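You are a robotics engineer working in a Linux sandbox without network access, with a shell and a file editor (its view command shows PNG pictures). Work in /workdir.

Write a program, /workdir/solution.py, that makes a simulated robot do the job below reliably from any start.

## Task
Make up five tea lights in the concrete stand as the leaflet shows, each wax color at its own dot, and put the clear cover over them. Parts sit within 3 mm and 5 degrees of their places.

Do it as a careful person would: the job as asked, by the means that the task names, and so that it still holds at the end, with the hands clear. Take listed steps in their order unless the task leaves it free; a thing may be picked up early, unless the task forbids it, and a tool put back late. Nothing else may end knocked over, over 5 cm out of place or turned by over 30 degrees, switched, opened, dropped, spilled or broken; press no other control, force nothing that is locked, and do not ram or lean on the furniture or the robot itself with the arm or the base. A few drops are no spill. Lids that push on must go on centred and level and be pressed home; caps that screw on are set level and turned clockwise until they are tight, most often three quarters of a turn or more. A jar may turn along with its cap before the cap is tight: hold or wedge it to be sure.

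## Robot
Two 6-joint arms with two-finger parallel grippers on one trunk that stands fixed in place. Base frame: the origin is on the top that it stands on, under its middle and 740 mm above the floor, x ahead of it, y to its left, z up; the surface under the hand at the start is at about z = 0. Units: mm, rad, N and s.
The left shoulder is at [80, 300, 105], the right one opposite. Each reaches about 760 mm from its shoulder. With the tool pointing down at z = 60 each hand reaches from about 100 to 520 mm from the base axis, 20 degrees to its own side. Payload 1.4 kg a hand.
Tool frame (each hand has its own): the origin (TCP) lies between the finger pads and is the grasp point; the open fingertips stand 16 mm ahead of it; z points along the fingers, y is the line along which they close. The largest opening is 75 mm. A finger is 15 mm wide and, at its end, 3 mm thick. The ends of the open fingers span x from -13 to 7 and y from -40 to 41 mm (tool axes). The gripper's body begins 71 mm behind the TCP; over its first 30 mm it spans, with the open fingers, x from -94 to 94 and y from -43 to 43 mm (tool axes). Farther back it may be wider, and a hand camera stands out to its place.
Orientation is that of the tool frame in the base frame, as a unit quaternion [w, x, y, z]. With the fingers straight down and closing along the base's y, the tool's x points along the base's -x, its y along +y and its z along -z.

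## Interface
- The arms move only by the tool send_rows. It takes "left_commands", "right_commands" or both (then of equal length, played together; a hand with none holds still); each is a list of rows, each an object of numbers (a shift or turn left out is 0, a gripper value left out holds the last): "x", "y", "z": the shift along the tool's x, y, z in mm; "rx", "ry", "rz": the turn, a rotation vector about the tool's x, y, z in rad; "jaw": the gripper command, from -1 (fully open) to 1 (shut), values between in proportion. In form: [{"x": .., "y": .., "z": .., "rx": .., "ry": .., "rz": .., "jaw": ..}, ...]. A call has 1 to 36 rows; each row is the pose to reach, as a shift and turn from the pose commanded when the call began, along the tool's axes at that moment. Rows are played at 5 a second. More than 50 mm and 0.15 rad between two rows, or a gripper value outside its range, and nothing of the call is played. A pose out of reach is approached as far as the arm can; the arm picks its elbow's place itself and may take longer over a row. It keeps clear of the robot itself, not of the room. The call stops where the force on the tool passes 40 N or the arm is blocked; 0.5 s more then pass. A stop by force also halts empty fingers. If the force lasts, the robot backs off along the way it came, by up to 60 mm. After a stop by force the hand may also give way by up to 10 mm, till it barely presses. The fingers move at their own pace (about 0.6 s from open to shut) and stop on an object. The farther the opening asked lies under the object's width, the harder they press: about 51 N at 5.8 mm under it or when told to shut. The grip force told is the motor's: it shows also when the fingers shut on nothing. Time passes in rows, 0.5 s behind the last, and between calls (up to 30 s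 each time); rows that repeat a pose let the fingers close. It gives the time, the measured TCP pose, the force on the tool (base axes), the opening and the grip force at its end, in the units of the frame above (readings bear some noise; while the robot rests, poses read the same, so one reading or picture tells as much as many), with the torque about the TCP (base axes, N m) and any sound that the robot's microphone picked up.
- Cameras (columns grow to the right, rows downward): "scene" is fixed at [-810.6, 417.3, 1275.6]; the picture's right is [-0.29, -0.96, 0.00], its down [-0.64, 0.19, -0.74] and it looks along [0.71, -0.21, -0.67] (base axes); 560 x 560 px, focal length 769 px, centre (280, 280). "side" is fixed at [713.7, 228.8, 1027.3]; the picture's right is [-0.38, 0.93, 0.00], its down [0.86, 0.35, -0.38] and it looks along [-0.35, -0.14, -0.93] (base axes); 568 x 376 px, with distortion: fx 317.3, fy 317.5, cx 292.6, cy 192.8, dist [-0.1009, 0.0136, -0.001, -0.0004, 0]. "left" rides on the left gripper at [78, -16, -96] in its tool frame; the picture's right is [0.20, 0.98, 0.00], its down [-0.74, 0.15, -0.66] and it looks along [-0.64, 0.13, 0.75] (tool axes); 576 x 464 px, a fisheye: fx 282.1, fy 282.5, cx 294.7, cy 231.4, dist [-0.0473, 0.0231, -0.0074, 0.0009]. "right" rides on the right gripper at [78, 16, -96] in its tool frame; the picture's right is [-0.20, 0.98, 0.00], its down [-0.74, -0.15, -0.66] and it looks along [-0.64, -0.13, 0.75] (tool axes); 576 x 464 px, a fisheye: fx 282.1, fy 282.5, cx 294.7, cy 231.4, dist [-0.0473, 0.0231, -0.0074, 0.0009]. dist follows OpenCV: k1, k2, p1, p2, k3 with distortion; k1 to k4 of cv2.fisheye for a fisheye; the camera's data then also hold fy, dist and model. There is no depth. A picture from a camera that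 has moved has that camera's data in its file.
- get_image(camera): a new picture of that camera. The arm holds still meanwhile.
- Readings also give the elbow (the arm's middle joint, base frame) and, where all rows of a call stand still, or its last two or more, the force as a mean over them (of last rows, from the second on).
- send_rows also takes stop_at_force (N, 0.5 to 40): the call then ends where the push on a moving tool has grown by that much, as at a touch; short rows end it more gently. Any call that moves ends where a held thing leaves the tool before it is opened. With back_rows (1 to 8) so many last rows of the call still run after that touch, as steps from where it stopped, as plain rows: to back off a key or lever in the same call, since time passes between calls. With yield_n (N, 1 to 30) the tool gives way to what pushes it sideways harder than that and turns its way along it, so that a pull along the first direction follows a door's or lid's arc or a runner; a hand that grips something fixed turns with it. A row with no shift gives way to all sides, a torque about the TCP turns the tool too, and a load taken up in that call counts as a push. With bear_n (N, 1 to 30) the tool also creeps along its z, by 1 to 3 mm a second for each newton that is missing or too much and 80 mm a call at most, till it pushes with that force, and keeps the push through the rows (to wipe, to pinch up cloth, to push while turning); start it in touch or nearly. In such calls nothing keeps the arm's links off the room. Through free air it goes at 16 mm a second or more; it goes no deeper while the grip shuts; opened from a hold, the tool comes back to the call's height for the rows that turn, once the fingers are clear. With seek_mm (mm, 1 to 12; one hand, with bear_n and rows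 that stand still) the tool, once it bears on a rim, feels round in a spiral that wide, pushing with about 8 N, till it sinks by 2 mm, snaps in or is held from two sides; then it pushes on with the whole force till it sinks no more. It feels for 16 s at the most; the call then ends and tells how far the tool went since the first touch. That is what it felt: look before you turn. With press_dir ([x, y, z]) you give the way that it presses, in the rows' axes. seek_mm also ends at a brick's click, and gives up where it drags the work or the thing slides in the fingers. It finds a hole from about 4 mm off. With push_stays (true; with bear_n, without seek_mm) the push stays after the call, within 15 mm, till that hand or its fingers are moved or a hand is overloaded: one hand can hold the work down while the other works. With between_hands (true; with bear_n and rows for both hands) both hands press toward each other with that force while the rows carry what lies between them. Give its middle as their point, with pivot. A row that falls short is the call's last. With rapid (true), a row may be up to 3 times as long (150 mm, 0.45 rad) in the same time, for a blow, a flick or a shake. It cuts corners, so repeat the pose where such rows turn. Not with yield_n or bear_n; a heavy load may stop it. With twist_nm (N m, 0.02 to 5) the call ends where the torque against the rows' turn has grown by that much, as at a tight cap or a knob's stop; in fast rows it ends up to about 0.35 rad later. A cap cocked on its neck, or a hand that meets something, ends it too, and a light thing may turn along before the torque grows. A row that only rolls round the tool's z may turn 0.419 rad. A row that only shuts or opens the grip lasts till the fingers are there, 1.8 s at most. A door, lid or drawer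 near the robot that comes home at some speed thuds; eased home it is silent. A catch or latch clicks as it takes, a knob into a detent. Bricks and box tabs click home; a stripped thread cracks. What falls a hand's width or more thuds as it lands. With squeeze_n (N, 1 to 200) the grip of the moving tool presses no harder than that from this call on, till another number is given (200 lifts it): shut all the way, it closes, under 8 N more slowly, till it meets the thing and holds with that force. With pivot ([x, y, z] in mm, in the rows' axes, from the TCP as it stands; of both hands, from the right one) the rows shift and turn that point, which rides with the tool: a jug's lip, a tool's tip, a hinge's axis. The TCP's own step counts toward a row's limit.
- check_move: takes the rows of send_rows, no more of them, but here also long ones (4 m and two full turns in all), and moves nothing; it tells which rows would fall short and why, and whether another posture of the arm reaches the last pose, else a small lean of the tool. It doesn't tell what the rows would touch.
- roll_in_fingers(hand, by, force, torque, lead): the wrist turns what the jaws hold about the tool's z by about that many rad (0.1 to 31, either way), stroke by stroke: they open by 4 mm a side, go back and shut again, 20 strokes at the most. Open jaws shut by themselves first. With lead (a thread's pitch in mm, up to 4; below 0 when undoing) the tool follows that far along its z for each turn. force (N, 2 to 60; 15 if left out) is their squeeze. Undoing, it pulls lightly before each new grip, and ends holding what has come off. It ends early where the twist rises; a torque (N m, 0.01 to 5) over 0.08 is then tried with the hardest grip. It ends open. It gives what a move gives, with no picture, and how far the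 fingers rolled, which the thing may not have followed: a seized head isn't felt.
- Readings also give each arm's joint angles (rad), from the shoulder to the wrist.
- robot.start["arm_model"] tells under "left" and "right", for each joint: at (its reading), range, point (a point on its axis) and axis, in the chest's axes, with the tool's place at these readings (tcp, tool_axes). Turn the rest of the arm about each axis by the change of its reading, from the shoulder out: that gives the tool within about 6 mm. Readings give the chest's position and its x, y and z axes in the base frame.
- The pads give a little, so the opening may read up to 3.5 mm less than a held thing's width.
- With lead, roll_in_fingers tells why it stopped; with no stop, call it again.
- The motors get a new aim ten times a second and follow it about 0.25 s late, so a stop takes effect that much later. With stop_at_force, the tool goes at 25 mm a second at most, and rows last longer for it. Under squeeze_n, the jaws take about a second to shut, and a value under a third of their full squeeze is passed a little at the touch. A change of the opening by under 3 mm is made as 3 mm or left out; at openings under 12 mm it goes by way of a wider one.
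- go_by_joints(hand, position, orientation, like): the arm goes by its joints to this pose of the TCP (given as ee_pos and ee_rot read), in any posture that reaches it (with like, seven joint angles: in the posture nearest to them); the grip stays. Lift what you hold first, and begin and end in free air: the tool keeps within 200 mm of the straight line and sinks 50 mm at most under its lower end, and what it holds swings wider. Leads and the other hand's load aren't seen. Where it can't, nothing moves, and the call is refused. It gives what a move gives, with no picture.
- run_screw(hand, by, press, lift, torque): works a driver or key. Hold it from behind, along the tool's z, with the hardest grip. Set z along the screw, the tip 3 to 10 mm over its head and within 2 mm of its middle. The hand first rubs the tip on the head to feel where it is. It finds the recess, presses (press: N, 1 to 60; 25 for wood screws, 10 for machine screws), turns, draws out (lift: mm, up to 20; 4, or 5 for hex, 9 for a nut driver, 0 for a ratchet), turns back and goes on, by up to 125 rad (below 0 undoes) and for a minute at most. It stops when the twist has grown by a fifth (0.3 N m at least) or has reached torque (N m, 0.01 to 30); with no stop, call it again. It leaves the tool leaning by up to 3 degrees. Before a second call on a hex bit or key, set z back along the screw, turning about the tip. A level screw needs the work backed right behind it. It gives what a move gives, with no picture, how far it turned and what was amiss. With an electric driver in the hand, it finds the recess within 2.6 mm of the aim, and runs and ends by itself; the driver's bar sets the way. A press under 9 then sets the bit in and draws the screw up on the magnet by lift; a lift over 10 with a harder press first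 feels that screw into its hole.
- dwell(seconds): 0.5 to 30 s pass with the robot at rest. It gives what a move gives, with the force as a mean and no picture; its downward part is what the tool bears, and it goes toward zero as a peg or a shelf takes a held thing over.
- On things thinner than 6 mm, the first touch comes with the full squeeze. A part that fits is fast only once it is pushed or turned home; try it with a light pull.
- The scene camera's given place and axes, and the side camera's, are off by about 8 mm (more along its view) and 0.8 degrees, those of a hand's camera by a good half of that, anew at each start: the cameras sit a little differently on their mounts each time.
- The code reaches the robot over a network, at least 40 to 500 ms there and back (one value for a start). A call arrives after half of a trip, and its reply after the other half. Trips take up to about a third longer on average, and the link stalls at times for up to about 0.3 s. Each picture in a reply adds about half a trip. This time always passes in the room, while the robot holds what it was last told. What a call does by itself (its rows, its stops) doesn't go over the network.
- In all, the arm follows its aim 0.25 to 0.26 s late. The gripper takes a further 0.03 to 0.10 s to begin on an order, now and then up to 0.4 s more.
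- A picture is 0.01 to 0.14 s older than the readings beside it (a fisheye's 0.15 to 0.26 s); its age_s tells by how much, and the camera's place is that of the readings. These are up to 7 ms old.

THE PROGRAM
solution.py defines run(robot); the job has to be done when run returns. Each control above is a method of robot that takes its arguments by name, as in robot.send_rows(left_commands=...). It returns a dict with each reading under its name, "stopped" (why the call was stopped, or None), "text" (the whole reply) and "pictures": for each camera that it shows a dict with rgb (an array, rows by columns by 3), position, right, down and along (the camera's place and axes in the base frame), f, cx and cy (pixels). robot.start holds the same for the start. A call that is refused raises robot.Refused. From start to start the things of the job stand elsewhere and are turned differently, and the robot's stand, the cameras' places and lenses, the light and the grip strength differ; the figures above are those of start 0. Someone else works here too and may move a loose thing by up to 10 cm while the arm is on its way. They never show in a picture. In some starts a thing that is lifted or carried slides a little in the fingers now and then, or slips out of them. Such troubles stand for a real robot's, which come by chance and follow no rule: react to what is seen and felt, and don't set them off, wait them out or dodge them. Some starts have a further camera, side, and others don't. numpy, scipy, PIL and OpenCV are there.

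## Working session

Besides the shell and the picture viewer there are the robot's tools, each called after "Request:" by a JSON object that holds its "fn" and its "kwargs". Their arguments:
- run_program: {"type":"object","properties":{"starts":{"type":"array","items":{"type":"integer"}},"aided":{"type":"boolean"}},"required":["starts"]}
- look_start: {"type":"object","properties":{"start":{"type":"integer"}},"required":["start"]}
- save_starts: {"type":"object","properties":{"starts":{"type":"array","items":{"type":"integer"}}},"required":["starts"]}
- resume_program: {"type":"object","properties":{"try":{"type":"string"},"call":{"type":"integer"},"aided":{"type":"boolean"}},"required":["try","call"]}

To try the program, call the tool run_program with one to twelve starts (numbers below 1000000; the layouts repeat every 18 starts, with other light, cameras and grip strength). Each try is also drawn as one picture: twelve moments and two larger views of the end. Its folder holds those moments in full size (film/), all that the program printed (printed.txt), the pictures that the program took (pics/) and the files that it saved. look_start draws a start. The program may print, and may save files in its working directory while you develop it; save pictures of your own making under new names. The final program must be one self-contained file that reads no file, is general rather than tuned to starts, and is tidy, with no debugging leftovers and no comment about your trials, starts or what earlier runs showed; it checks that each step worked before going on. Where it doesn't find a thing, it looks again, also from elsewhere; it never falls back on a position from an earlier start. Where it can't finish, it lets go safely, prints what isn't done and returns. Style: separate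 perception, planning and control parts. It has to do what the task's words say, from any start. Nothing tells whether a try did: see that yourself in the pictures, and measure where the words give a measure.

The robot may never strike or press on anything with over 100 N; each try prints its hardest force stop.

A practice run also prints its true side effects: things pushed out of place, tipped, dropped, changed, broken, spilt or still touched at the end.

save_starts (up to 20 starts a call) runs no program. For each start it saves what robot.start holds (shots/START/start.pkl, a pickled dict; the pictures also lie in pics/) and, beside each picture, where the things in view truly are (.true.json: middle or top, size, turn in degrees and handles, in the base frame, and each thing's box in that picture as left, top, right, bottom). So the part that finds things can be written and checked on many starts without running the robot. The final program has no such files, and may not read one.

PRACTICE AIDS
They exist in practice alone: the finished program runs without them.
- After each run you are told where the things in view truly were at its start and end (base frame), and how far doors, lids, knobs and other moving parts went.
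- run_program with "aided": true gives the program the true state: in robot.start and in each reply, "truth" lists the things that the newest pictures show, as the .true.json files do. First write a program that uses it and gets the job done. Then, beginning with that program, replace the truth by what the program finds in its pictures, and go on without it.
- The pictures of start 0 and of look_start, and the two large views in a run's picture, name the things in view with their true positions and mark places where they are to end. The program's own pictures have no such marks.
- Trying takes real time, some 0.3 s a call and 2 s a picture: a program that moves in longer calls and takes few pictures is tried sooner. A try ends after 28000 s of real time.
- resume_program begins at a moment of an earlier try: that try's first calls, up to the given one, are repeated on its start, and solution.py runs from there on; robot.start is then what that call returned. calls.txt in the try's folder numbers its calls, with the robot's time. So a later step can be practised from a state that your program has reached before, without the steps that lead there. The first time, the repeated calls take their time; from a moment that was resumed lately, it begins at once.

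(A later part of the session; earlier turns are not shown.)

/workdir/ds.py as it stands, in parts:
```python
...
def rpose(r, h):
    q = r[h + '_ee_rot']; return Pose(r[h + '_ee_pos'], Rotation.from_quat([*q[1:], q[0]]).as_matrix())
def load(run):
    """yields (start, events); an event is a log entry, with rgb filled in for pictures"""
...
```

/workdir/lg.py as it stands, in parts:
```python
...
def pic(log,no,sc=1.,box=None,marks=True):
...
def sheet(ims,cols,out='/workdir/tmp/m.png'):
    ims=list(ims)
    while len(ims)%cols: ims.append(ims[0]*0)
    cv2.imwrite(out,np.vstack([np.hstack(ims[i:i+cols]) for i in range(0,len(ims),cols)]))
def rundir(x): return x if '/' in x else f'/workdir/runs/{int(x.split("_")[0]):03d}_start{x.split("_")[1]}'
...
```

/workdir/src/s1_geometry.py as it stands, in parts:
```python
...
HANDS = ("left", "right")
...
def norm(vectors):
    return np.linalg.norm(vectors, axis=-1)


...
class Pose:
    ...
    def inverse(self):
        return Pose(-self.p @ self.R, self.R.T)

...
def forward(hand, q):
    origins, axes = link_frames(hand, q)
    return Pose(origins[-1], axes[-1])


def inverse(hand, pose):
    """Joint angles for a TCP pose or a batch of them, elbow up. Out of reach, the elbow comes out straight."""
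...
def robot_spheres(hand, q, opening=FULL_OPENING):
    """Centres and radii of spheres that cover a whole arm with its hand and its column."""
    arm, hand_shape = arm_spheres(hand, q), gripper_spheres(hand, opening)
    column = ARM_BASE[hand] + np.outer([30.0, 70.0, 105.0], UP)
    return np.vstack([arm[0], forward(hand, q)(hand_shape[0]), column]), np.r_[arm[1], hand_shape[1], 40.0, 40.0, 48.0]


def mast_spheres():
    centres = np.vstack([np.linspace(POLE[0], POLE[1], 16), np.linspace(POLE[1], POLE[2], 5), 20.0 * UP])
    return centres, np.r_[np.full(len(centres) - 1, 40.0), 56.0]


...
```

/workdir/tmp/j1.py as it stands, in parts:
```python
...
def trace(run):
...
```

```bash
cd /workdir
for r in 11_2 11_3 11_9; do echo == $r; python3 lg.py $r | grep -v settle | awk '/PIC/{printf "[%s] ", $1; next}{print}' | grep -v survey | cut -c1-150 | head -64; done
```

```text
== 11_2
[60] 61 r hand/park/go/travel 7 [ -4.6 -84.3 -63.9] tcp [ 255.3 -261.2  168.5] p6 op 75.1 g 0.1 F [2.4, 1.8, 0.7] 
62 l pick/go/travel 11 [ -62.6 -205.7  114. ] tcp [401.7 314.6  67.8] p2 op 53.9 g 0.0 F [-2.9, -0.8, -0.7] 
[63] 64 l pick/line_up/glide 5 [-0.9  3.  24.7] tcp [402.7 314.2  45.4] p3 op 53.9 g 0.1 F [-0.2, 0.1, 0.6] 
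[67] 68 l pick/line_up/glide 3 [-1.3  0.4 15.2] tcp [401.1 315.3  27.5] p3 op 53.9 g 0.1 F [-1.0, -0.1, 0.8] 
[75] 76 l pick/grip 6 [0. 0. 0.] tcp [400.3 315.5  28.1] p3 op 38.6 g 3.6 F [-2.2, 0.3, -0.6] 
[77] 78 l pick/rise/travel 5 [  1.7  -0.8 -50.6] tcp [401.6 316.   75.6] p3 op 38.6 g 3.2 F [0.6, -0.1, -1.8] 
[79] 80 l put_in/go/travel 10 [  90.7 -206.3   13.8] tcp [307.9 113.5  69.5] p3 op 38.6 g 3.6 F [1.7, -0.8, -0.4] 
[81] 82 l put_in/line_up/glide 4 [ 0.7 -1.1 19.6] tcp [305.2 113.9  51.9] p3 op 38.6 g 3.3 F [1.0, -0.9, -0.6] 
[89] [96] [98] 99 l put_in/glide 4 [-0.6 -1.   9.7] tcp [305.1 113.8  44. ] p3 op 38.6 g 2.9 F [0.2, -0.2, 0.3] 
[106] 107 l put_in/release/grip 2 [0. 0. 0.] tcp [304.6 114.4  39. ] p3 op 46.4 g 0.1 F [-0.5, 1.0, -0.1] 
108 l put_in/withdraw/travel 4 [ -1.    2.2 -29.4] tcp [306.2 113.3  66.3] p4 op 46.4 g 0.0 F [0.8, -0.1, -0.7] 
[109] 110 l pick/go/travel 10 [129.8 198.4   4.8] tcp [323.9 348.2  69.1] p3 op 53.4 g 0.0 F [1.6, 0.5, 1.1] 
[111] 112 l pick/line_up/glide 5 [-1.3 -0.9 26. ] tcp [324.2 347.8  45.4] p2 op 53.4 g 0.0 F [0.0, -0.3, 1.0] 
[114] 115 l pick/line_up/glide 4 [-0.6 -0.1 16.5] tcp [323.8 347.2  28.1] p3 op 53.4 g 0.0 F [0.3, 0.0, 0.7] 
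[121] [125] 126 l pick/grip 6 [0. 0. 0.] tcp [323.1 348.6  27.7] p3 op 38.3 g 4.2 F [0.7, 0.6, -0.4] 
[127] 128 l pick/rise/travel 5 [  2.9  -1.1 -50.1] tcp [322.3 348.5  75.6] p3 op 38.3 g 3.8 F [0.9, -0.2, -0.7] 
[129] 130 l put_in/go/travel 10 [  18.7 -203.6    9.8] tcp [342.2 149.   70.5] p3 op 38.3 g 4.2 F [-1.4, 1.5, -0.6] 
[131] 132 l put_in/line_up/glide 4 [-0.4 -2.8 21.1] tcp [342.5 145.5  52.6] p3 op 38.3 g 4.2 F [-1.5, 0.4, 0.8] 
[134] [135] 136 l release/grip 2 [0. 0. 0.] tcp [341.  146.2  48.7] p3 op 54.2 g 0.1 F [-3.0, 0.4, -0.5] 
137 l withdraw/travel 4 [  0.3   0.7 -20.3] tcp [341.4 145.6  64.3] p3 op 54.2 g 0.1 F [-0.8, -0.2, -1.2] 
138 l pick/go/travel 20 [-306.8  162.4  -20.4] tcp [650.5 292.9  66. ] p39 op 54.2 g 0.1 F [-6.4, -0.3, -1.3] 
[139] 140 l pick/line_up/glide 5 [11.9  1.3 26.9] tcp [658.6 294.3  40. ] p39 op 54.2 g 0.1 F [-1.7, 0.8, -0.1] 
[144] [145] 146 l release/grip 2 [0. 0. 0.] tcp [658.2 295.4  39.1] p39 op 54.2 g 0.0 F [-1.6, -0.1, -0.5] 
147 l withdraw/travel 4 [ -9.6  -1.8 -26.3] tcp [649.7 295.3  61.3] p39 op 54.2 g 0.1 F [-0.5, -0.3, -0.7] 
148 l pick/go/travel 15 [ 181.4  202.1 -150.1] tcp [424.3 506.2  64.9] p3 op 54.2 g 0.0 F [7.7, 5.7, 1.6] 
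[149] [150] 151 l pick/go/travel 13 [ 125.4 -176.5   11.2] tcp [606.5 397.   63.2] p30 op 54.2 g 0.0 F [-3.2, 0.4, -0.6] 
[152] 153 l pick/line_up/glide 5 [ 5.2 -2.2 23.5] tcp [615.8 397.   44.9] p31 op 54.2 g 0.0 F [12.8, 2.6, 2.3] 
[160] [161] 162 l release/grip 2 [0. 0. 0.] tcp [612.8 395.6  41.2] p30 op 54.2 g 0.1 F [-1.0, 0.0, -1.9] 
163 l withdraw/travel 4 [ -4.5  -2.2 -23.5] tcp [606.4 394.   65.3] p30 op 54.2 g 0.0 F [-4.0, 0.5, -1.2] 
164 l pick/go/travel 5 [ -20.5 -105.9   17.6] tcp [649.2 294.3  59.6] p39 op 54.2 g 0.1 F [4.8, -0.7, 0.5] 
[165] 166 l pick/line_up/glide 4 [ 5.8  2.3 22.3] tcp [658.7 294.1  43.4] p39 op 54.2 g 0.1 F [-5.1, -0.2, -0.6] 
[169] [170] 171 l release/grip 2 [0. 0. 0.] tcp [659.4 294.7  38.6] p39 op 54.2 g 0.1 F [1.3, -0.3, 1.1] 
172 l withdraw/travel 4 [ -9.3  -1.  -25. ] tcp [650.6 294.8  56.9] p39 op 54.2 g 0.2 F [3.7, 0.1, 0.1] 
173 l pick/go/travel 5 [ 33.2 100.2 -33.2] tcp [608.5 395.1  69.6] p30 op 54.2 g 0.1 F [2.2, 0.4, 0.3] 
[174] 175 l pick/line_up/glide 5 [ 9.5  0.4 28.4] tcp [614.  396.7  43.8] p30 op 54.2 g 0.0 F [0.3, -0.7, -0.1] 
[182] [183] 184 l release/grip 2 [0. 0. 0.] tcp [612.7 399.2  38.8] p30 op 54.2 g 0.1 F [2.4, 1.0, 0.3] 
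185 l withdraw/travel 4 [ -7.4  -1.2 -28.5] tcp [605.6 398.1  64.3] p30 op 54.2 g 0.1 F [-1.3, 0.1, -2.2] 
186 l pick/go/travel 18 [ 323.5 -158.7 -192.1] tcp [270.4 175.1  67. ] p3 op 20.3 g 0.1 F [2.5, -0.1, -0.1] 
[187] 188 l pick/line_up/glide 3 [ 2.3  0.3 14.9] tcp [264.7 176.4  54.1] p3 op 20.3 g 0.1 F [1.6, -0.7, -0.8] 
[191] 192 l pick/line_up/glide 3 [-0.  -0.5 12.2] tcp [266.4 175.9  41.1] p3 op 20.3 g 0.0 F [0.7, 0.1, 1.3] 
[194] 195 l pick/grip 6 [0. 0. 0.] tcp [265.5 176.1  38.5] p3 op 1.4 g 7.8 F [-0.5, 0.2, 0.1] 
[196] 197 l pick/rise/travel 5 [  3.    0.1 -50.1] tcp [265.4 176.6  84.4] p4 op 1.4 g 7.8 F [-5.0, 0.9, -3.1] 
[198] 199 l put_in/go/travel 5 [-63.5 -40.    0.3] tcp [306.  113.6  85.9] p2 op 1.4 g 7.7 F [-0.8, 1.0, 0.4] 
[200] 201 l put_in/line_up/glide 4 [-1.2  0.7 23.9] tcp [307.3 113.3  62.8] p3 op 1.4 g 7.5 F [-0.2, -0.2, 0.6] 
[208] [215] [222] 229 l put_in/line_up/glide 3 [-0.4 -1.1 11.3] tcp [306.4 114.4  54.8] p3 op 1.4 g 7.3 F [0.9, -0.1, 1.2] 
[235] 236 l put_in/release/grip 2 [0. 0. 0.] tcp [306.5 113.5  50.4] p3 op 13.3 g 0.1 F [0.3, 1.1, 1.2] 
237 l put_in/withdraw/travel 4 [  0.7   1.  -18.7] tcp [306.3 113.6  64.7] p4 op 13.3 g 0.2 F [0.8, 0.3, -1.1] 
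[238] 239 l pick/go/travel 15 [ -17.5 -274.     0.3] tcp [198.  -82.8  70.4] p3 op 50.5 g 0.0 F [-5.1, 8.7, -2.6] 
[240] 241 l pick/line_up/glide 9 [ 32.1 -39.4  32. ] tcp [198.  -83.9  70.7] p2 op 50.5 g 0.0 F [-1.6, 3.5, -1.3] 
[248] [255] [262] 269 l pick/line_up/glide 4 [ -5.4 -18.6  14.1] tcp [ 144.7 -101.3   45.1] p3 op 50.5 g 0.1 F [-1.5, 1.9, -0.9] 
[276] [283] [290] 297 l pick/grip 6 [0. 0. 0.] tcp [ 143.5 -101.7   44. ] p3 op 0.0 g 25.1 F [0.0, -1.9, -0.2] 
298 l release/grip 2 [0. 0. 0.] tcp [ 143.1 -101.7   43. ] p3 op 50.2 g 0.1 F [-0.5, -0.1, -0.1] 
299 l withdraw/travel 4 [ -0.5   0.6 -26.1] tcp [ 142.2 -100.5   65.5] p3 op 50.2 g 0.0 F [-0.3, -1.4, -1.4] 
300 l pick/go/travel 2 [-17.4  -9.6  -1.5] tcp [ 142.6 -102.2   68.3] p3 op 50.2 g 0.0 F [1.4, -5.1, 0.6] 
[301] 302 l pick/line_up/glide 6 [-17.9  -8.3  26.1] tcp [ 142.4 -101.9   67.8] p3 op 50.2 g 0.1 F [-1.2, 0.4, -1.1] 
[309] [316] [323] 330 l pick/line_up/glide 7 [-13.6 -15.7  38.1] tcp [ 143.1 -102.1   68.6] p3 op 50.2 g 0.2 F [-0.1, 0.4, -0.3] 
[337] [344] [351] 358 l pick/grip 6 [0. 0. 0.] tcp [ 143.2 -102.5   69.5] p3 op 0.0 g 31.8 F [-0.1, 0.8, -0.2] 
359 l park/go/travel 31 [  66.7  530.8 -112.9] tcp [213.5 430.7 168.7] p7 op 0.0 g 31.6 F [-0.7, -1.6, -2.1] 
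== 11_3
[46] 47 r hand/park/go/travel 20 [355.1 -11.4 -20.1] tcp [ 215.  -430.9  168.1] p7 op 75.0 g 0.0 F [-0.3, 0.1, -0.7] 
48 l pick/go/travel 17 [ 245.5 -251.7   65.3] tcp [203.2  79.5  64.8] p3 op 53.9 g 0.0 F [-0.6, 0.7, -1.8] 
[49] 50 l pick/line_up/glide 4 [-4.2  0.8 20.9] tcp [204.   77.7  45.9] p3 op 53.9 g 0.0 F [0.4, 0.1, 1.0] 
[55] 56 l pick/line_up/glide 3 [-1.4  0.4 15.5] tcp [205.6  77.8  31. ] p2 op 53.9 g 0.0 F [-0.9, 0.7, 1.0] 
[60] 61 l pick/grip 6 [0. 0. 0.] tcp [203.5  79.8  25.2] p3 op 38.7 g 4.2 F [-0.4, 1.0, -0.1] 
[62] 63 l pick/rise/travel 5 [  7.1  -0.8 -50.3] tcp [202.1  81.   74.4] p4 op 38.7 g 4.3 F [-0.8, 1.1, -1.0] 
[64] 65 l put_in/go/travel 6 [-21.  107.7   4.9] tcp [309.9 119.   67. ] p3 op 38.7 g 3.9 F [-2.3, 1.1, -0.8] 
[66] 67 l put_in/line_up/glide 4 [-3.7  1.1 19.7] tcp [311.  119.5  49.4] p3 op 38.7 g 3.9 F [0.6, 0.8, 0.3] 
[74] 75 l put_in/glide 4 [-0.7 -1.4  9.2] tcp [312.2 119.7  40.2] p3 op 38.7 g 4.1 F [0.5, 0.0, 0.7] 
[80] 81 l put_in/release/grip 2 [0. 0. 0.] tcp [311.5 118.7  37.3] p3 op 46.6 g 0.0 F [-1.6, 1.3, -0.1] 
82 l put_in/withdraw/travel 4 [  5.2   0.1 -31.7] tcp [309.9 119.9  65.5] p4 op 46.6 g 0.0 F [-0.2, 0.1, -0.8] 
[83] 84 l pick/go/travel 15 [244.4 115.2  29.9] tcp [184.7 373.4  66.4] p3 op 53.7 g 0.1 F [1.5, 0.2, 0.3] 
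[85] 86 l pick/line_up/glide 4 [ 0.4  2.2 23.4] tcp [179.7 369.8  45.7] p3 op 53.7 g 0.0 F [-0.4, -0.3, 0.1] 
[88] 89 l pick/line_up/glide 4 [-2.3 -1.2 15.8] tcp [180.5 372.3  27.5] p3 op 53.7 g 0.1 F [-3.1, 1.0, -0.2] 
[93] 94 l pick/grip 6 [0. 0. 0.] tcp [181.4 372.   26.4] p3 op 38.5 g 4.3 F [0.2, -0.2, 0.1] 
[95] 96 l pick/rise/travel 5 [  5.8  -1.1 -51.9] tcp [181.1 370.4  75.9] p3 op 38.5 g 4.0 F [-1.4, -0.7, -1.7] 
[97] 98 l put_in/go/travel 15 [  52.9 -224.9    8.7] tcp [311.2 166.2  70.9] p2 op 38.5 g 3.7 F [3.5, -1.5, 1.1] 
[99] 100 l put_in/line_up/glide 4 [-0.1  0.7 22.3] tcp [309.5 168.   50.7] p3 op 38.5 g 4.1 F [-2.1, 0.8, 0.7] 
[107] 108 l put_in/glide 4 [-0.6  0.7  9.6] tcp [310.7 167.2  41.9] p3 op 38.5 g 4.1 F [1.6, -0.4, 1.1] 
[111] 112 l put_in/release/grip 2 [0. 0. 0.] tcp [309.7 167.3  37.2] p3 op 47.3 g 0.0 F [0.5, -0.9, 0.3] 
113 l put_in/withdraw/travel 4 [  2.2  -1.1 -31.7] tcp [310.4 167.1  66.4] p3 op 47.3 g 0.1 F [-0.4, 0.5, -2.2] 
[114] 115 l pick/go/travel 12 [214.9 141.7  18.6] tcp [327.3 435.6  66.6] p3 op 54.3 g 0.1 F [-1.4, -0.5, -0.9] 
[116] 117 l pick/line_up/glide 4 [-2.1 -2.6 23.7] tcp [328.  435.8  44.5] p3 op 54.3 g 0.0 F [0.7, 0.2, 0.8] 
[119] 120 l pick/line_up/glide 4 [-2.2  2.6 15.9] tcp [327.6 434.   28.1] p3 op 54.3 g 0.1 F [-0.4, 0.2, 0.9] 
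[127] 128 l pick/grip 6 [0. 0. 0.] tcp [327.3 434.6  27.7] p3 op 39.2 g 4.6 F [1.5, -0.2, -0.3] 
[129] 130 l pick/rise/travel 5 [  4.9  -1.3 -48.9] tcp [326.4 434.6  74.8] p3 op 39.2 g 4.2 F [0.0, 0.5, -0.9] 
[131] 132 l put_in/go/travel 12 [ 101.2 -182.7   19.2] tcp [308.1 218.1  66.9] p3 op 39.2 g 4.6 F [2.9, -0.7, -0.4] 
[133] 134 l put_in/line_up/glide 4 [-2.8 -1.4 17.1] tcp [306.9 215.7  54.1] p3 op 39.2 g 4.7 F [-3.3, 2.4, -1.1] 
[141] 142 l put_in/glide 4 [-1.6 -0.3  9.8] tcp [308.8 215.6  42.9] p3 op 39.2 g 3.9 F [-0.1, -0.7, 0.9] 
[144] 145 l put_in/release/grip 2 [0. 0. 0.] tcp [306.7 216.7  39.9] p3 op 47.3 g 0.0 F [0.2, -0.2, 0.7] 
146 l put_in/withdraw/travel 4 [  2.4   0.3 -29.8] tcp [307.2 216.4  66.2] p3 op 47.3 g 0.1 F [-0.3, -1.0, -1.6] 
[147] 148 l pick/go/travel 27 [251.8 293.7  17.1] tcp [438.7 589.3  67.7] p3 op 54.1 g 0.1 F [-10.8, -7.5, -3.6] 
[149] 150 l pick/line_up/glide 5 [ 0.5  1.3 24.7] tcp [437.6 591.9  41.4] p3 op 54.1 g 0.1 F [0.6, 0.4, 0.8] 
[155] 156 l pick/line_up/glide 4 [ 0.5  0.7 16.7] tcp [436.8 590.6  28.1] p3 op 54.1 g 0.1 F [1.2, 1.4, -0.2] 
[163] 164 l pick/grip 6 [0. 0. 0.] tcp [437.4 591.3  27.8] p3 op 38.3 g 0.1 F [-1.5, -2.5, -0.7] stopped in row 4 (left hand): the held thing left the
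[165] [166] 167 l release/grip 2 [0. 0. 0.] tcp [437.8 591.7  27. ] p3 op 54.1 g 0.1 F [2.0, 0.4, 0.1] 
168 l withdraw/travel 4 [ -0.9  -1.2 -41.2] tcp [438.8 591.9  66.2] p3 op 54.1 g 0.1 F [-1.7, -1.3, -0.9] 
169 l pick/go/travel 26 [ 114.4 -152.2   10.6] tcp [256.6 658.5  66.2] p3 op 54.1 g 0.0 F [3.6, 6.9, 0.2] 
[170] [171] 172 l pick/go/travel 24 [490.3 111.2  40. ] tcp [406.4 162.5  66.8] p2 op 20.2 g 0.1 F [-3.9, 1.1, -0.2] 
[173] 174 l pick/line_up/glide 3 [-4.6  1.2 14.4] tcp [408.5 162.   55.5] p3 op 20.2 g 0.0 F [-0.6, -0.8, 0.5] 
[176] 177 l pick/line_up/glide 3 [-1.4 -0.6 12.7] tcp [407.6 163.2  37.2] p3 op 20.2 g 0.1 F [0.7, -0.1, 1.5] 
[181] 182 l pick/grip 6 [0. 0. 0.] tcp [408.7 162.5  40.2] p3 op 1.1 g 26.3 F [1.0, 0.3, -0.3] 
[183] 184 l pick/rise/travel 5 [  6.4   2.3 -50.5] tcp [406.2 163.3  86.1] p3 op 1.1 g 26.4 F [-7.4, 1.7, -3.4] 
[185] 186 l put_in/go/travel 9 [ 97.2 -20.6  13.1] tcp [313.9 120.2  84.4] p2 op 1.1 g 26.7 F [1.1, -0.4, 0.5] 
[187] 188 l put_in/line_up/glide 4 [-1.9 -1.1 20.2] tcp [313.9 118.8  68.1] p2 op 1.1 g 26.8 F [-0.1, -1.0, 0.1] 
[190] [197] [204] 205 l put_in/line_up/glide 3 [-1.7  0.4 10.9] tcp [312.3 119.6  57.2] p3 op 1.1 g 26.8 F [0.7, -0.6, -0.1] 
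[212] 213 l put_in/release/grip 2 [0. 0. 0.] tcp [312.4 118.9  53.2] p3 op 13.2 g 0.0 F [-0.7, -0.2, -0.5] 
214 l put_in/withdraw/travel 4 [  1.3   0.1 -15.7] tcp [311.9 119.1  65. ] p4 op 13.2 g 0.0 F [-0.3, 1.0, -1.5] 
[215] 216 l pick/go/travel 11 [208.8  65.2  24.1] tcp [187.  305.6  70.6] p2 op 20.2 g 0.1 F [0.9, -0.5, 1.4] 
[217] 218 l pick/line_up/glide 4 [ 2.7 -0.6 18.6] tcp [180.7 304.1  51.8] p3 op 20.2 g 0.0 F [0.4, -0.7, 1.4] 
[221] 222 l pick/line_up/glide 3 [-1.9  1.1 11.4] tcp [184.4 303.1  40.9] p3 op 20.2 g 0.1 F [0.4, -0.2, 1.1] 
[224] 225 l pick/grip 6 [0. 0. 0.] tcp [182.4 304.2  38.3] p3 op 1.1 g 24.0 F [-0.1, -0.5, 0.1] 
[226] 227 l pick/rise/travel 5 [  3.8   1.5 -52.1] tcp [182.7 305.5  89.3] p3 op 1.1 g 24.4 F [0.0, -0.6, -0.7] 
[228] 229 l put_in/go/travel 10 [ -64.5 -171.7   -2.1] tcp [310.6 168.4  85.9] p2 op 1.1 g 24.3 F [0.6, 0.5, 0.3] 
[230] 231 l put_in/line_up/glide 4 [-2.3 -1.3 23.6] tcp [309.6 166.4  63. ] p3 op 1.1 g 23.8 F [0.0, -0.8, 0.8] 
[238] [243] 244 l put_in/line_up/glide 3 [-1.5 -0.1 11.4] tcp [311.3 165.7  55.2] p2 op 1.1 g 24.2 F [0.2, 0.0, 1.2] 
[251] [258] 259 l put_in/release/grip 2 [0. 0. 0.] tcp [310.1 167.1  50.6] p3 op 13.2 g 0.2 F [1.8, -0.3, 0.5] 
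260 l put_in/withdraw/travel 4 [  1.4   0.3 -18.3] tcp [308.9 167.7  67.2] p3 op 13.2 g 0.1 F [-0.3, -0.2, -1.3] 
[261] 262 l pick/go/travel 20 [-111.7 -102.3   -8.1] tcp [370.8  30.5  67.6] p3 op 20.2 g 0.1 F [-4.1, 4.0, -1.1] 
[263] 264 l pick/line_up/glide 3 [-0.7 -3.4 15.3] tcp [372.9  26.6  53.4] p3 op 20.2 g 0.1 F [0.6, 1.1, 1.4] 
[267] 268 l pick/line_up/glide 3 [-0.9 -0.7 12.7] tcp [372.4  26.6  41. ] p3 op 20.2 g 0.1 F [0.4, 0.2, 1.6] 
[275] [282] [289] 292 l pick/grip 6 [0. 0. 0.] tcp [369.8  28.1  38.6] p3 op 1.5 g 8.6 F [0.4, -1.1, 0.4] 
[293] 294 l pick/rise/travel 5 [  3.8   3.8 -50.6] tcp [368.6  29.7  84.5] p3 op 1.5 g 8.3 F [0.1, 0.2, -1.8] 
[295] 296 l put_in/go/travel 14 [-55.4 184.5  10.4] tcp [307.  212.4  83.2] p3 op 1.5 g 8.6 F [1.7, -1.6, 0.0] 
== 11_9
[54] 55 r hand/park/go/travel 36 [ 284.3 -162.3  -49.8] tcp [ 259.6 -321.2  171.8] p8 op 75.1 g 0.0 F [-2.3, -0.2, -1.0] 
56 l pick/go/travel 10 [ -51.8 -194.4  111.8] tcp [384.8 316.9  67.3] p3 op 54.1 g 0.0 F [-2.8, -0.9, -1.4] 
[57] 58 l pick/line_up/glide 5 [-1.1  2.3 24.3] tcp [384.9 318.   43.9] p3 op 54.1 g 0.1 F [3.0, 0.2, 2.9] 
[59] 60 l pick/line_up/glide 4 [-0.8  1.2 17.4] tcp [384.3 317.5  26.9] p3 op 54.1 g 0.0 F [0.4, -0.4, 1.2] 
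[67] [71] 72 l pick/grip 6 [0. 0. 0.] tcp [383.4 318.1  28.2] p3 op 38.8 g 4.5 F [-0.9, 0.8, -0.7] 
[73] 74 l pick/rise/travel 5 [  2.1  -1.4 -49.3] tcp [384.9 318.1  75.8] p3 op 38.8 g 3.8 F [7.7, 0.5, -0.1] 
[75] 76 l put_in/go/travel 8 [  40.1 -202.7    8.5] tcp [337.9 118.   74.7] p2 op 38.8 g 3.5 F [0.0, 0.8, -0.1] 
[77] 78 l put_in/line_up/glide 5 [-2.   3.8 24.7] tcp [338.3 119.2  50.9] p3 op 38.8 g 4.4 F [-1.9, 1.2, -0.2] 
[85] 86 l put_in/glide 4 [-0.2 -0.9  9.6] tcp [338.8 119.6  42.7] p3 op 38.8 g 3.9 F [0.5, -0.8, 1.1] 
[90] 91 l put_in/release/grip 2 [0. 0. 0.] tcp [338.5 119.7  40.1] p3 op 46.6 g 0.1 F [-0.6, 0.7, 0.8] 
92 l put_in/withdraw/travel 4 [  0.7   1.  -29. ] tcp [340.1 119.1  63.7] p3 op 46.6 g 0.0 F [-0.2, 0.2, -0.4] 
[93] 94 l pick/go/travel 10 [136.8 161.6   2.5] tcp [285.5 319.   69. ] p3 op 53.7 g 0.0 F [2.7, 0.0, -0.3] 
[95] 96 l pick/line_up/glide 5 [-3.3  2.  26. ] tcp [289.4 321.9  45.6] p2 op 53.7 g 0.0 F [-0.9, -1.4, 1.0] 
[99] 100 l pick/line_up/glide 4 [ 0.3  0.1 16.1] tcp [287.8 321.8  28.7] p3 op 53.7 g 0.1 F [1.3, -0.3, 1.4] 
[106] [110] 111 l pick/grip 6 [0. 0. 0.] tcp [286.3 321.1  27.7] p3 op 38.4 g 4.8 F [-1.1, -0.9, 0.6] 
[112] 113 l pick/rise/travel 5 [  2.7  -1.8 -50.2] tcp [286.9 321.8  76.5] p3 op 38.4 g 4.8 F [0.6, -0.6, -1.0] 
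[114] 115 l put_in/go/travel 9 [ -55.5 -182.5    7. ] tcp [376.  155.7  72. ] p2 op 38.4 g 4.4 F [-5.6, 3.0, -2.7] 
[116] [117] 118 l release/grip 2 [0. 0. 0.] tcp [377.1 155.8  71.3] p3 op 54.4 g 0.1 F [1.7, -0.2, -0.1] 
119 l withdraw/travel 4 [ -0.    0.7 -10. ] tcp [375.8 156.3  77. ] p3 op 54.4 g 0.0 F [-2.0, 1.2, -1.5] 
120 l pick/go/travel 17 [-178.2  171.4   -1.6] tcp [558.7 317.1  71.5] p7 op 54.4 g 0.1 F [-3.1, -0.2, -0.2] 
[121] 122 l pick/line_up/glide 5 [-4.6 -3.8 28. ] tcp [559.9 318.6  37.2] p6 op 54.4 g 0.0 F [-2.4, -0.6, 0.2] 
[125] [126] 127 l release/grip 2 [0. 0. 0.] tcp [560.7 319.5  41.6] p6 op 54.4 g 0.1 F [3.2, 0.6, 0.3] 
128 l withdraw/travel 4 [  1.8   0.  -27.2] tcp [560.6 321.   69.3] p6 op 54.4 g 0.1 F [-0.7, -0.6, -1.1] 
129 l pick/go/travel 19 [-172.3  128.1  -20.6] tcp [365.4 410.8  67.6] p3 op 54.4 g 0.1 F [2.3, 0.8, 0.5] 
[130] 131 l pick/line_up/glide 5 [ 0.5 -0.9 24.9] tcp [362.7 411.3  44.4] p2 op 54.4 g 0.1 F [1.8, 0.9, 0.3] 
[134] 135 l pick/line_up/glide 3 [-0.6  0.9 15.8] tcp [364.  409.2  28.6] p3 op 54.4 g 0.0 F [0.8, 0.6, 2.0] 
[137] 138 l pick/grip 6 [0. 0. 0.] tcp [362.8 409.3  25.8] p3 op 37.7 g 4.6 F [1.1, 0.2, 0.7] stopped in row 3 (left hand): the held thing left the to
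[139] 140 l pick/rise/travel 5 [  2.8  -2.3 -50.1] tcp [361.5 409.3  71.4] p4 op 37.7 g 5.0 F [0.3, 0.2, -0.8] 
[141] 142 l put_in/go/travel 11 [  87.5 -244.5   10.4] tcp [371.4 152.5  71.8] p2 op 37.7 g 4.8 F [-2.2, 1.0, -0.1] 
[143] [144] 145 l release/grip 2 [0. 0. 0.] tcp [371.6 152.2  72. ] p2 op 53.7 g 0.0 F [-2.8, 1.6, -1.1] 
146 l withdraw/travel 4 [ -0.1   0.7 -10. ] tcp [373.6 151.7  81.8] p2 op 53.7 g 0.0 F [-2.0, 1.4, -2.0] 
147 l pick/go/travel 16 [-251.5  267.9    1.7] tcp [632.9 407.8  59.5] p36 op 53.7 g 0.1 F [9.2, 1.4, 2.0] 
[148] 149 l pick/line_up/glide 4 [ 8.8  0.6 18.8] tcp [635.3 408.4  42.8] p36 op 53.7 g 0.0 F [-0.6, -0.3, -0.7] 
[151] [152] 153 l release/grip 2 [0. 0. 0.] tcp [636.  408.9  40. ] p36 op 53.7 g 0.0 F [-3.0, -0.2, 1.6] 
154 l withdraw/travel 4 [ -8.4  -2.4 -24.6] tcp [628.7 406.4  54.1] p35 op 53.7 g 0.0 F [-9.4, -0.3, -3.3] 
155 l pick/go/travel 18 [ 63.2 -75.3 -59.9] tcp [559.3 322.5  68. ] p6 op 53.7 g 0.0 F [4.5, 0.5, 1.0] 
[156] 157 l pick/line_up/glide 5 [-1.3 -1.7 24.7] tcp [562.3 320.2  44.6] p6 op 53.7 g 0.1 F [10.8, 1.5, 1.8] 
[160] [161] 162 l release/grip 2 [0. 0. 0.] tcp [561.2 319.   42.3] p6 op 53.7 g 0.1 F [-1.6, -0.3, -0.8] 
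163 l withdraw/travel 4 [  0.2  -0.6 -26.7] tcp [560.7 319.9  74.1] p6 op 53.7 g 0.1 F [-13.5, -2.7, -2.8] 
164 l pick/go/travel 18 [ -47.7 -106.6    7.5] tcp [627.7 408.3  55.3] p35 op 53.7 g 0.0 F [15.2, 2.3, 2.2] 
[165] 166 l pick/line_up/glide 4 [ 1.8 -0.5 18.1] tcp [636.4 407.8  44.6] p37 op 53.7 g 0.1 F [-15.7, -1.7, -2.9] 
[170] [171] [174] [175] 176 l release/grip 2 [0. 0. 0.] tcp [636.2 409.1  38.7] p36 op 53.7 g 0.0 F [-2.7, -0.4, -1.3] 
177 l withdraw/travel 4 [ -8.1   1.6 -27.1] tcp [627.3 407.8  56.4] p35 op 53.7 g 0.0 F [1.4, 0.1, -0.3] 
178 l pick/go/travel 21 [ 334.  -168.9 -258.6] tcp [244.8 169.3  71.1] p3 op 19.7 g 0.1 F [2.2, -0.6, 1.3] 
[179] 180 l pick/line_up/glide 4 [ 1.4  1.9 19. ] tcp [242.1 171.9  54.3] p3 op 19.7 g 0.1 F [-0.4, -1.0, 1.7] 
[182] 183 l pick/line_up/glide 3 [-1.4  0.1 12.1] tcp [243.5 171.8  40. ] p3 op 19.7 g 0.1 F [-2.1, 2.0, -0.5] 
[184] 185 l pick/grip 6 [0. 0. 0.] tcp [243.5 171.2  39.9] p3 op 1.4 g 7.4 F [-0.3, -0.6, -0.6] 
[186] 187 l pick/rise/travel 5 [  2.7  -0.8 -50.1] tcp [244.2 171.7  85.7] p3 op 1.4 g 8.1 F [0.5, -0.8, -0.6] 
[188] 189 l put_in/go/travel 6 [-106.5   18.    -2.3] tcp [339.2 119.3  85.6] p2 op 1.4 g 7.5 F [-2.7, 0.9, -0.3] 
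[190] 191 l put_in/line_up/glide 4 [-1.2  0.8 22. ] tcp [339.5 119.8  65.5] p3 op 1.4 g 7.4 F [-1.4, -0.1, 0.3] 
[198] [205] [212] 219 l put_in/line_up/glide 3 [ 0.2 -1.  11.6] tcp [337.8 120.6  52.4] p3 op 1.4 g 7.7 F [0.0, 0.1, 0.8] 
[222] 223 l put_in/release/grip 2 [0. 0. 0.] tcp [339.7 119.   53.1] p3 op 13.3 g 0.1 F [-2.0, -0.3, 0.3] 
224 l put_in/withdraw/travel 4 [  0.3   0.5 -15.9] tcp [340.3 118.5  66.7] p3 op 13.3 g 0.1 F [-1.7, 1.2, -1.4] 
[225] 226 l pick/go/travel 10 [ 65.  115.4   3.6] tcp [332.5 248.2  65.1] p3 op 50.3 g 0.1 F [-5.7, -0.4, -1.8] 
[227] 228 l pick/line_up/glide 5 [ 0.8  2.3 24.1] tcp [330.2 249.8  44. ] p3 op 50.3 g 0.1 F [-0.1, 0.3, 0.7] 
[231] 232 l pick/line_up/glide 3 [ 0.2  0.2 11.4] tcp [331.  250.4  31. ] p3 op 50.3 g 0.0 F [-0.5, -0.7, 0.8] 
[239] [245] 246 l pick/grip 6 [0. 0. 0.] tcp [330.6 250.5  28.2] p3 op 35.4 g 5.0 F [2.3, 0.2, 1.2] 
[247] 248 l pick/rise/travel 5 [  1.3  -0.4 -49.5] tcp [330.4 250.6  73.6] p3 op 35.4 g 5.4 F [0.9, -0.1, -1.5] 
[249] 250 l put_in/go/travel 6 [ -37.7 -127.    -9.7] tcp [339.6 119.7  87.5] p2 op 34.7 g 7.0 F [-1.4, 0.8, -0.5] 
[251] 252 l put_in/line_up/glide 3 [ 0.1 -0.5 12.3] tcp [338.8 120.2  77.1] p3 op 34.7 g 7.6 F [0.2, 0.3, 1.7] 
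[259] [266] 267 l put_in/glide 8 [-1.7 -0.8 24.3] tcp [339.  120.   55.5] p3 op 34.7 g 7.7 F [-0.1, -0.2, 1.1] 
[270] 271 l put_in/release/grip 2 [0. 0. 0.] tcp [339.  118.9  49.8] p3 op 42.8 g 0.0 F [0.6, -0.3, 0.6] 
272 l put_in/withdraw/travel 4 [  0.4   0.8 -19.2] tcp [338.9 119.6  64.1] p3 op 42.8 g 0.0 F [-1.4, 0.5, -1.6] 
[273] 274 l park/go/travel 20 [255.  223.2 -98.5] tcp [215.1 428.3 172.8] p7 op 42.8 g 0.1 F [1.2, -0.4, 0.7] 
```

```bash
cd /workdir; python3 - <<'E'
from lg import *
ims=[]
for r,nos in (('11_2',(134,144,149,160)),('11_9',(116,125,139,151)),('11_3',(163,165,170,167))):
    s,log=load(rundir(r))
    ims+=[pic(log,n,1.3,(110,50,480,330)) for n in nos if log[n-1]['name']=='get_image']
    if r=='11_3': print(log[163]['text'][:600]); print([t for t in log[164]['reply']['truth'] if 'cup' in t['name']])
sheet(ims,4)
E
```

```text
clock: 214.4
left_ee_pos: [433.3, 586.8, 26.9]
left_ee_rot: [-0.035, 0.59, 0.806, -0.009]
left_wrist_force: [-1.5, -2.5, -0.7]
left_mean force: [-1.31, -0.96, -0.05]
left_moment: [0.02, 0.0, 0.03]
left_opening: 38.3
left_gripper_force: 0.1
left_joint angles: [-0.543, 0.836, 0.0, 1.042, 1.306, 1.63, -1.806]
left_elbow: [245.0, 412.0, 282.1]
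right_ee_pos: [214.4, -425.5, 167.3]
right_ee_rot: [0.037, 0.371, 0.927, -0.024]
right_wrist_force: [-0.5, 0.5, -0.5]
right_mean force: [0.44, 0.02, -0.1]
right_moment: [0.03, -0.01, -0.01]
right_opening: 75.0
right_gripper_force: 0.0
right_joint angles: [-0
[{'name': 'tea light cup', 'centre': [305.0, 167.0, 21.0], 'size': [41.0, 41.0, 22.0], 'yaw': 64.0, 'tilt': 0, 'foot_top_z': [10.0, 32.0]}, {'name': 'tea light cup', 'centre': [249.0, 660.0, 11.0], 'size': [41.0, 41.0, 22.0], 'yaw': 48.0, 'tilt': 0, 'foot_top_z': [0.0, 22.0]}, {'name': 'tea light cup', 'centre': [432.0, 591.0, 11.0], 'size': [41.0, 41.0, 22.0], 'yaw': 119.0, 'tilt': 0, 'foot_top_z': [0.0, 22.0]}, {'name': 'tea light cup', 'centre': [308.0, 119.0, 21.0], 'size': [41.0, 41.0, 22.0], 'yaw': -161.0, 'tilt': 0, 'foot_top_z': [10.0, 32.0]}, {'name': 'tea light cup', 'centre': [302.0, 215.0, 21.0], 'size': [41.0, 41.0, 22.0], 'yaw': 160.0, 'tilt': 0, 'foot_top_z': [10.0, 32.0]}]
```

View /workdir/tmp/m.png

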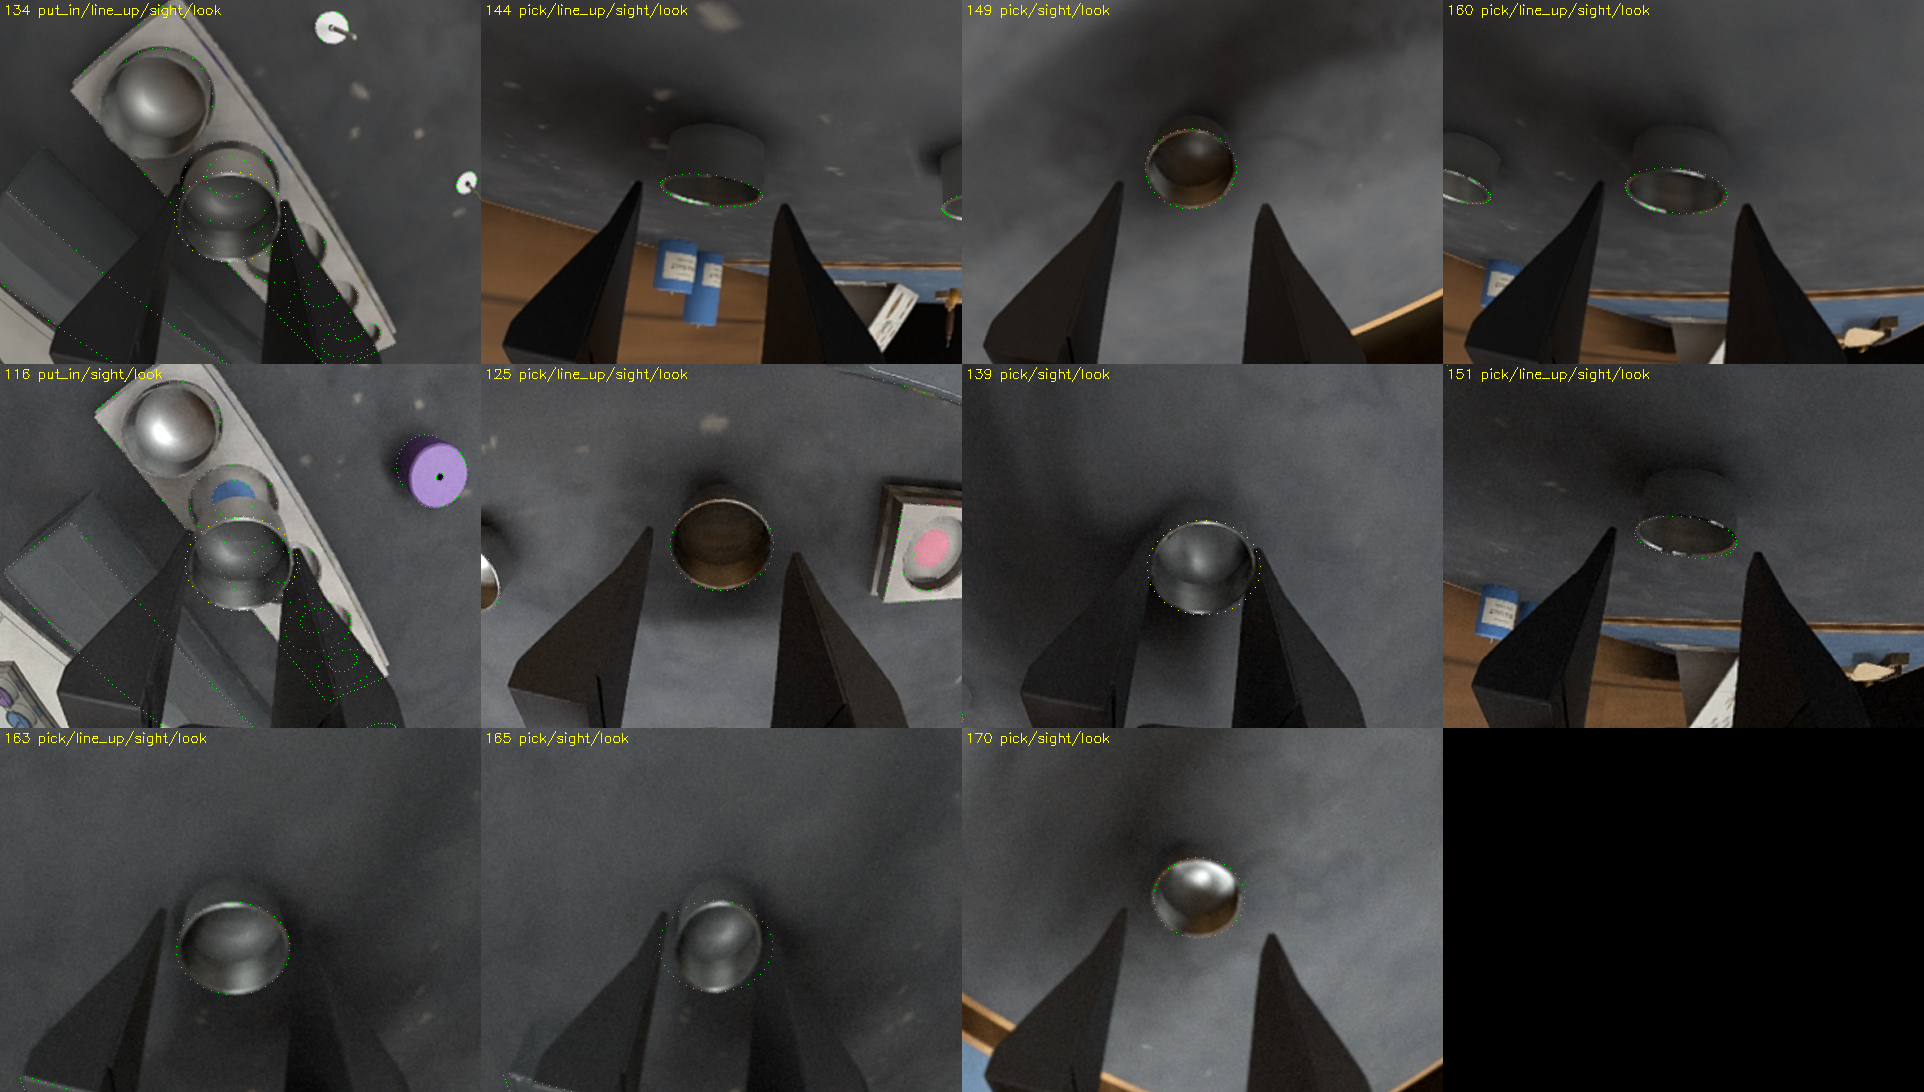

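```bash
cd /workdir
python3 - <<'E'
from lg import *
s,log=load(rundir('11_2'))
for no in (239,241,269,297,302,330):
    r=log[no-1]['reply']; A=[robot_spheres(h,inverse(h,rpose(r,h)),r[h+'_opening']) for h in HANDS]
    D=norm(A[0][0][:,None]-A[1][0])-A[0][1][:,None]-A[1][1]; i,j=np.unravel_index(D.argmin(),D.shape)
    M=mast_spheres(); print(no,r['left_ee_pos'],np.round(inverse('left',rpose(r,'left')),2),D.min().round(),i,j,A[0][0][i],A[1][0][j],'mast',(norm(A[0][0][:,None]-M[0])-A[0][1][:,None]-M[1]).min().round())
# smallest gaps at which calls did reach their aim
from tmp.j1 import trace
for run in ('11_2','11_3','11_9','11_13'):
    s,log=load(rundir(run)); out=[]
    for t in trace(rundir(run)):
        r=log[t['no']-1]['reply']; A=[robot_spheres(h,inverse(h,rpose(r,h)),r[h+'_opening']) for h in HANDS]; k=HANDS.index(t['h'])
        D=(norm(A[0][0][:,None]-A[1][0])-A[0][1][:,None]-A[1][1]).min(); M=mast_spheres(); m=(norm(A[k][0][:,None]-M[0])-A[k][1][:,None]-M[1]).min()
        miss=norm(forward(t['h'],t['cmds'][-1]).p-forward(t['h'],t['q']).p); out.append((t['no'],D,m,miss))
    out=np.array(out); ok=out[out[:,3]<8]; print(run,ok[:,1].min().round(),ok[:,2].min().round(),out[out[:,3]>=8][:6].round().tolist())
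E
```

```text
239 [205.5, -87.2, 75.4] [-1.11  0.73  1.05  1.39  0.07 -0.79] 2.0 11 45 [ 284.88 -150.69  237.32] [ 288.33 -207.95  230.21] mast 118.0
241 [205.4, -87.5, 75.5] [-1.11  0.73  1.05  1.39  0.07 -0.79] 1.0 11 45 [ 284.4  -150.97  237.6 ] [ 288.33 -207.85  230.21] mast 118.0
269 [152.0, -105.9, 51.4] [-1.23  0.69  1.21  1.25  0.08 -0.97] -0.0 11 44 [ 227.27 -167.28  213.95] [ 261.59 -210.41  227.32] mast 82.0
297 [150.9, -106.3, 50.3] [-1.23  0.69  1.2   1.25  0.09 -0.97] -1.0 11 44 [ 226.99 -168.52  212.06] [ 261.59 -210.41  227.42] mast 83.0
302 [151.9, -105.6, 74.3] [-1.23  0.69  1.12  1.35  0.08 -0.97] -2.0 11 44 [ 227.72 -168.07  236.11] [ 261.59 -210.41  227.42] mast 88.0
330 [152.6, -105.7, 74.9] [-1.23  0.69  1.12  1.35  0.08 -0.97] -2.0 11 44 [ 228.23 -167.68  236.98] [ 261.69 -210.41  227.42] mast 89.0
11_2 87.0 38.0 [[239.0, 2.0, 118.0, 52.0], [241.0, 1.0, 118.0, 108.0], [242.0, 1.0, 118.0, 157.0], [243.0, 1.0, 118.0, 207.0], [244.0, 1.0, 118.0, 257.0], [245.0, 1.0, 118.0, 299.0]]
11_3 147.0 48.0 []
11_9 218.0 53.0 []
11_13 144.0 43.0 []
```

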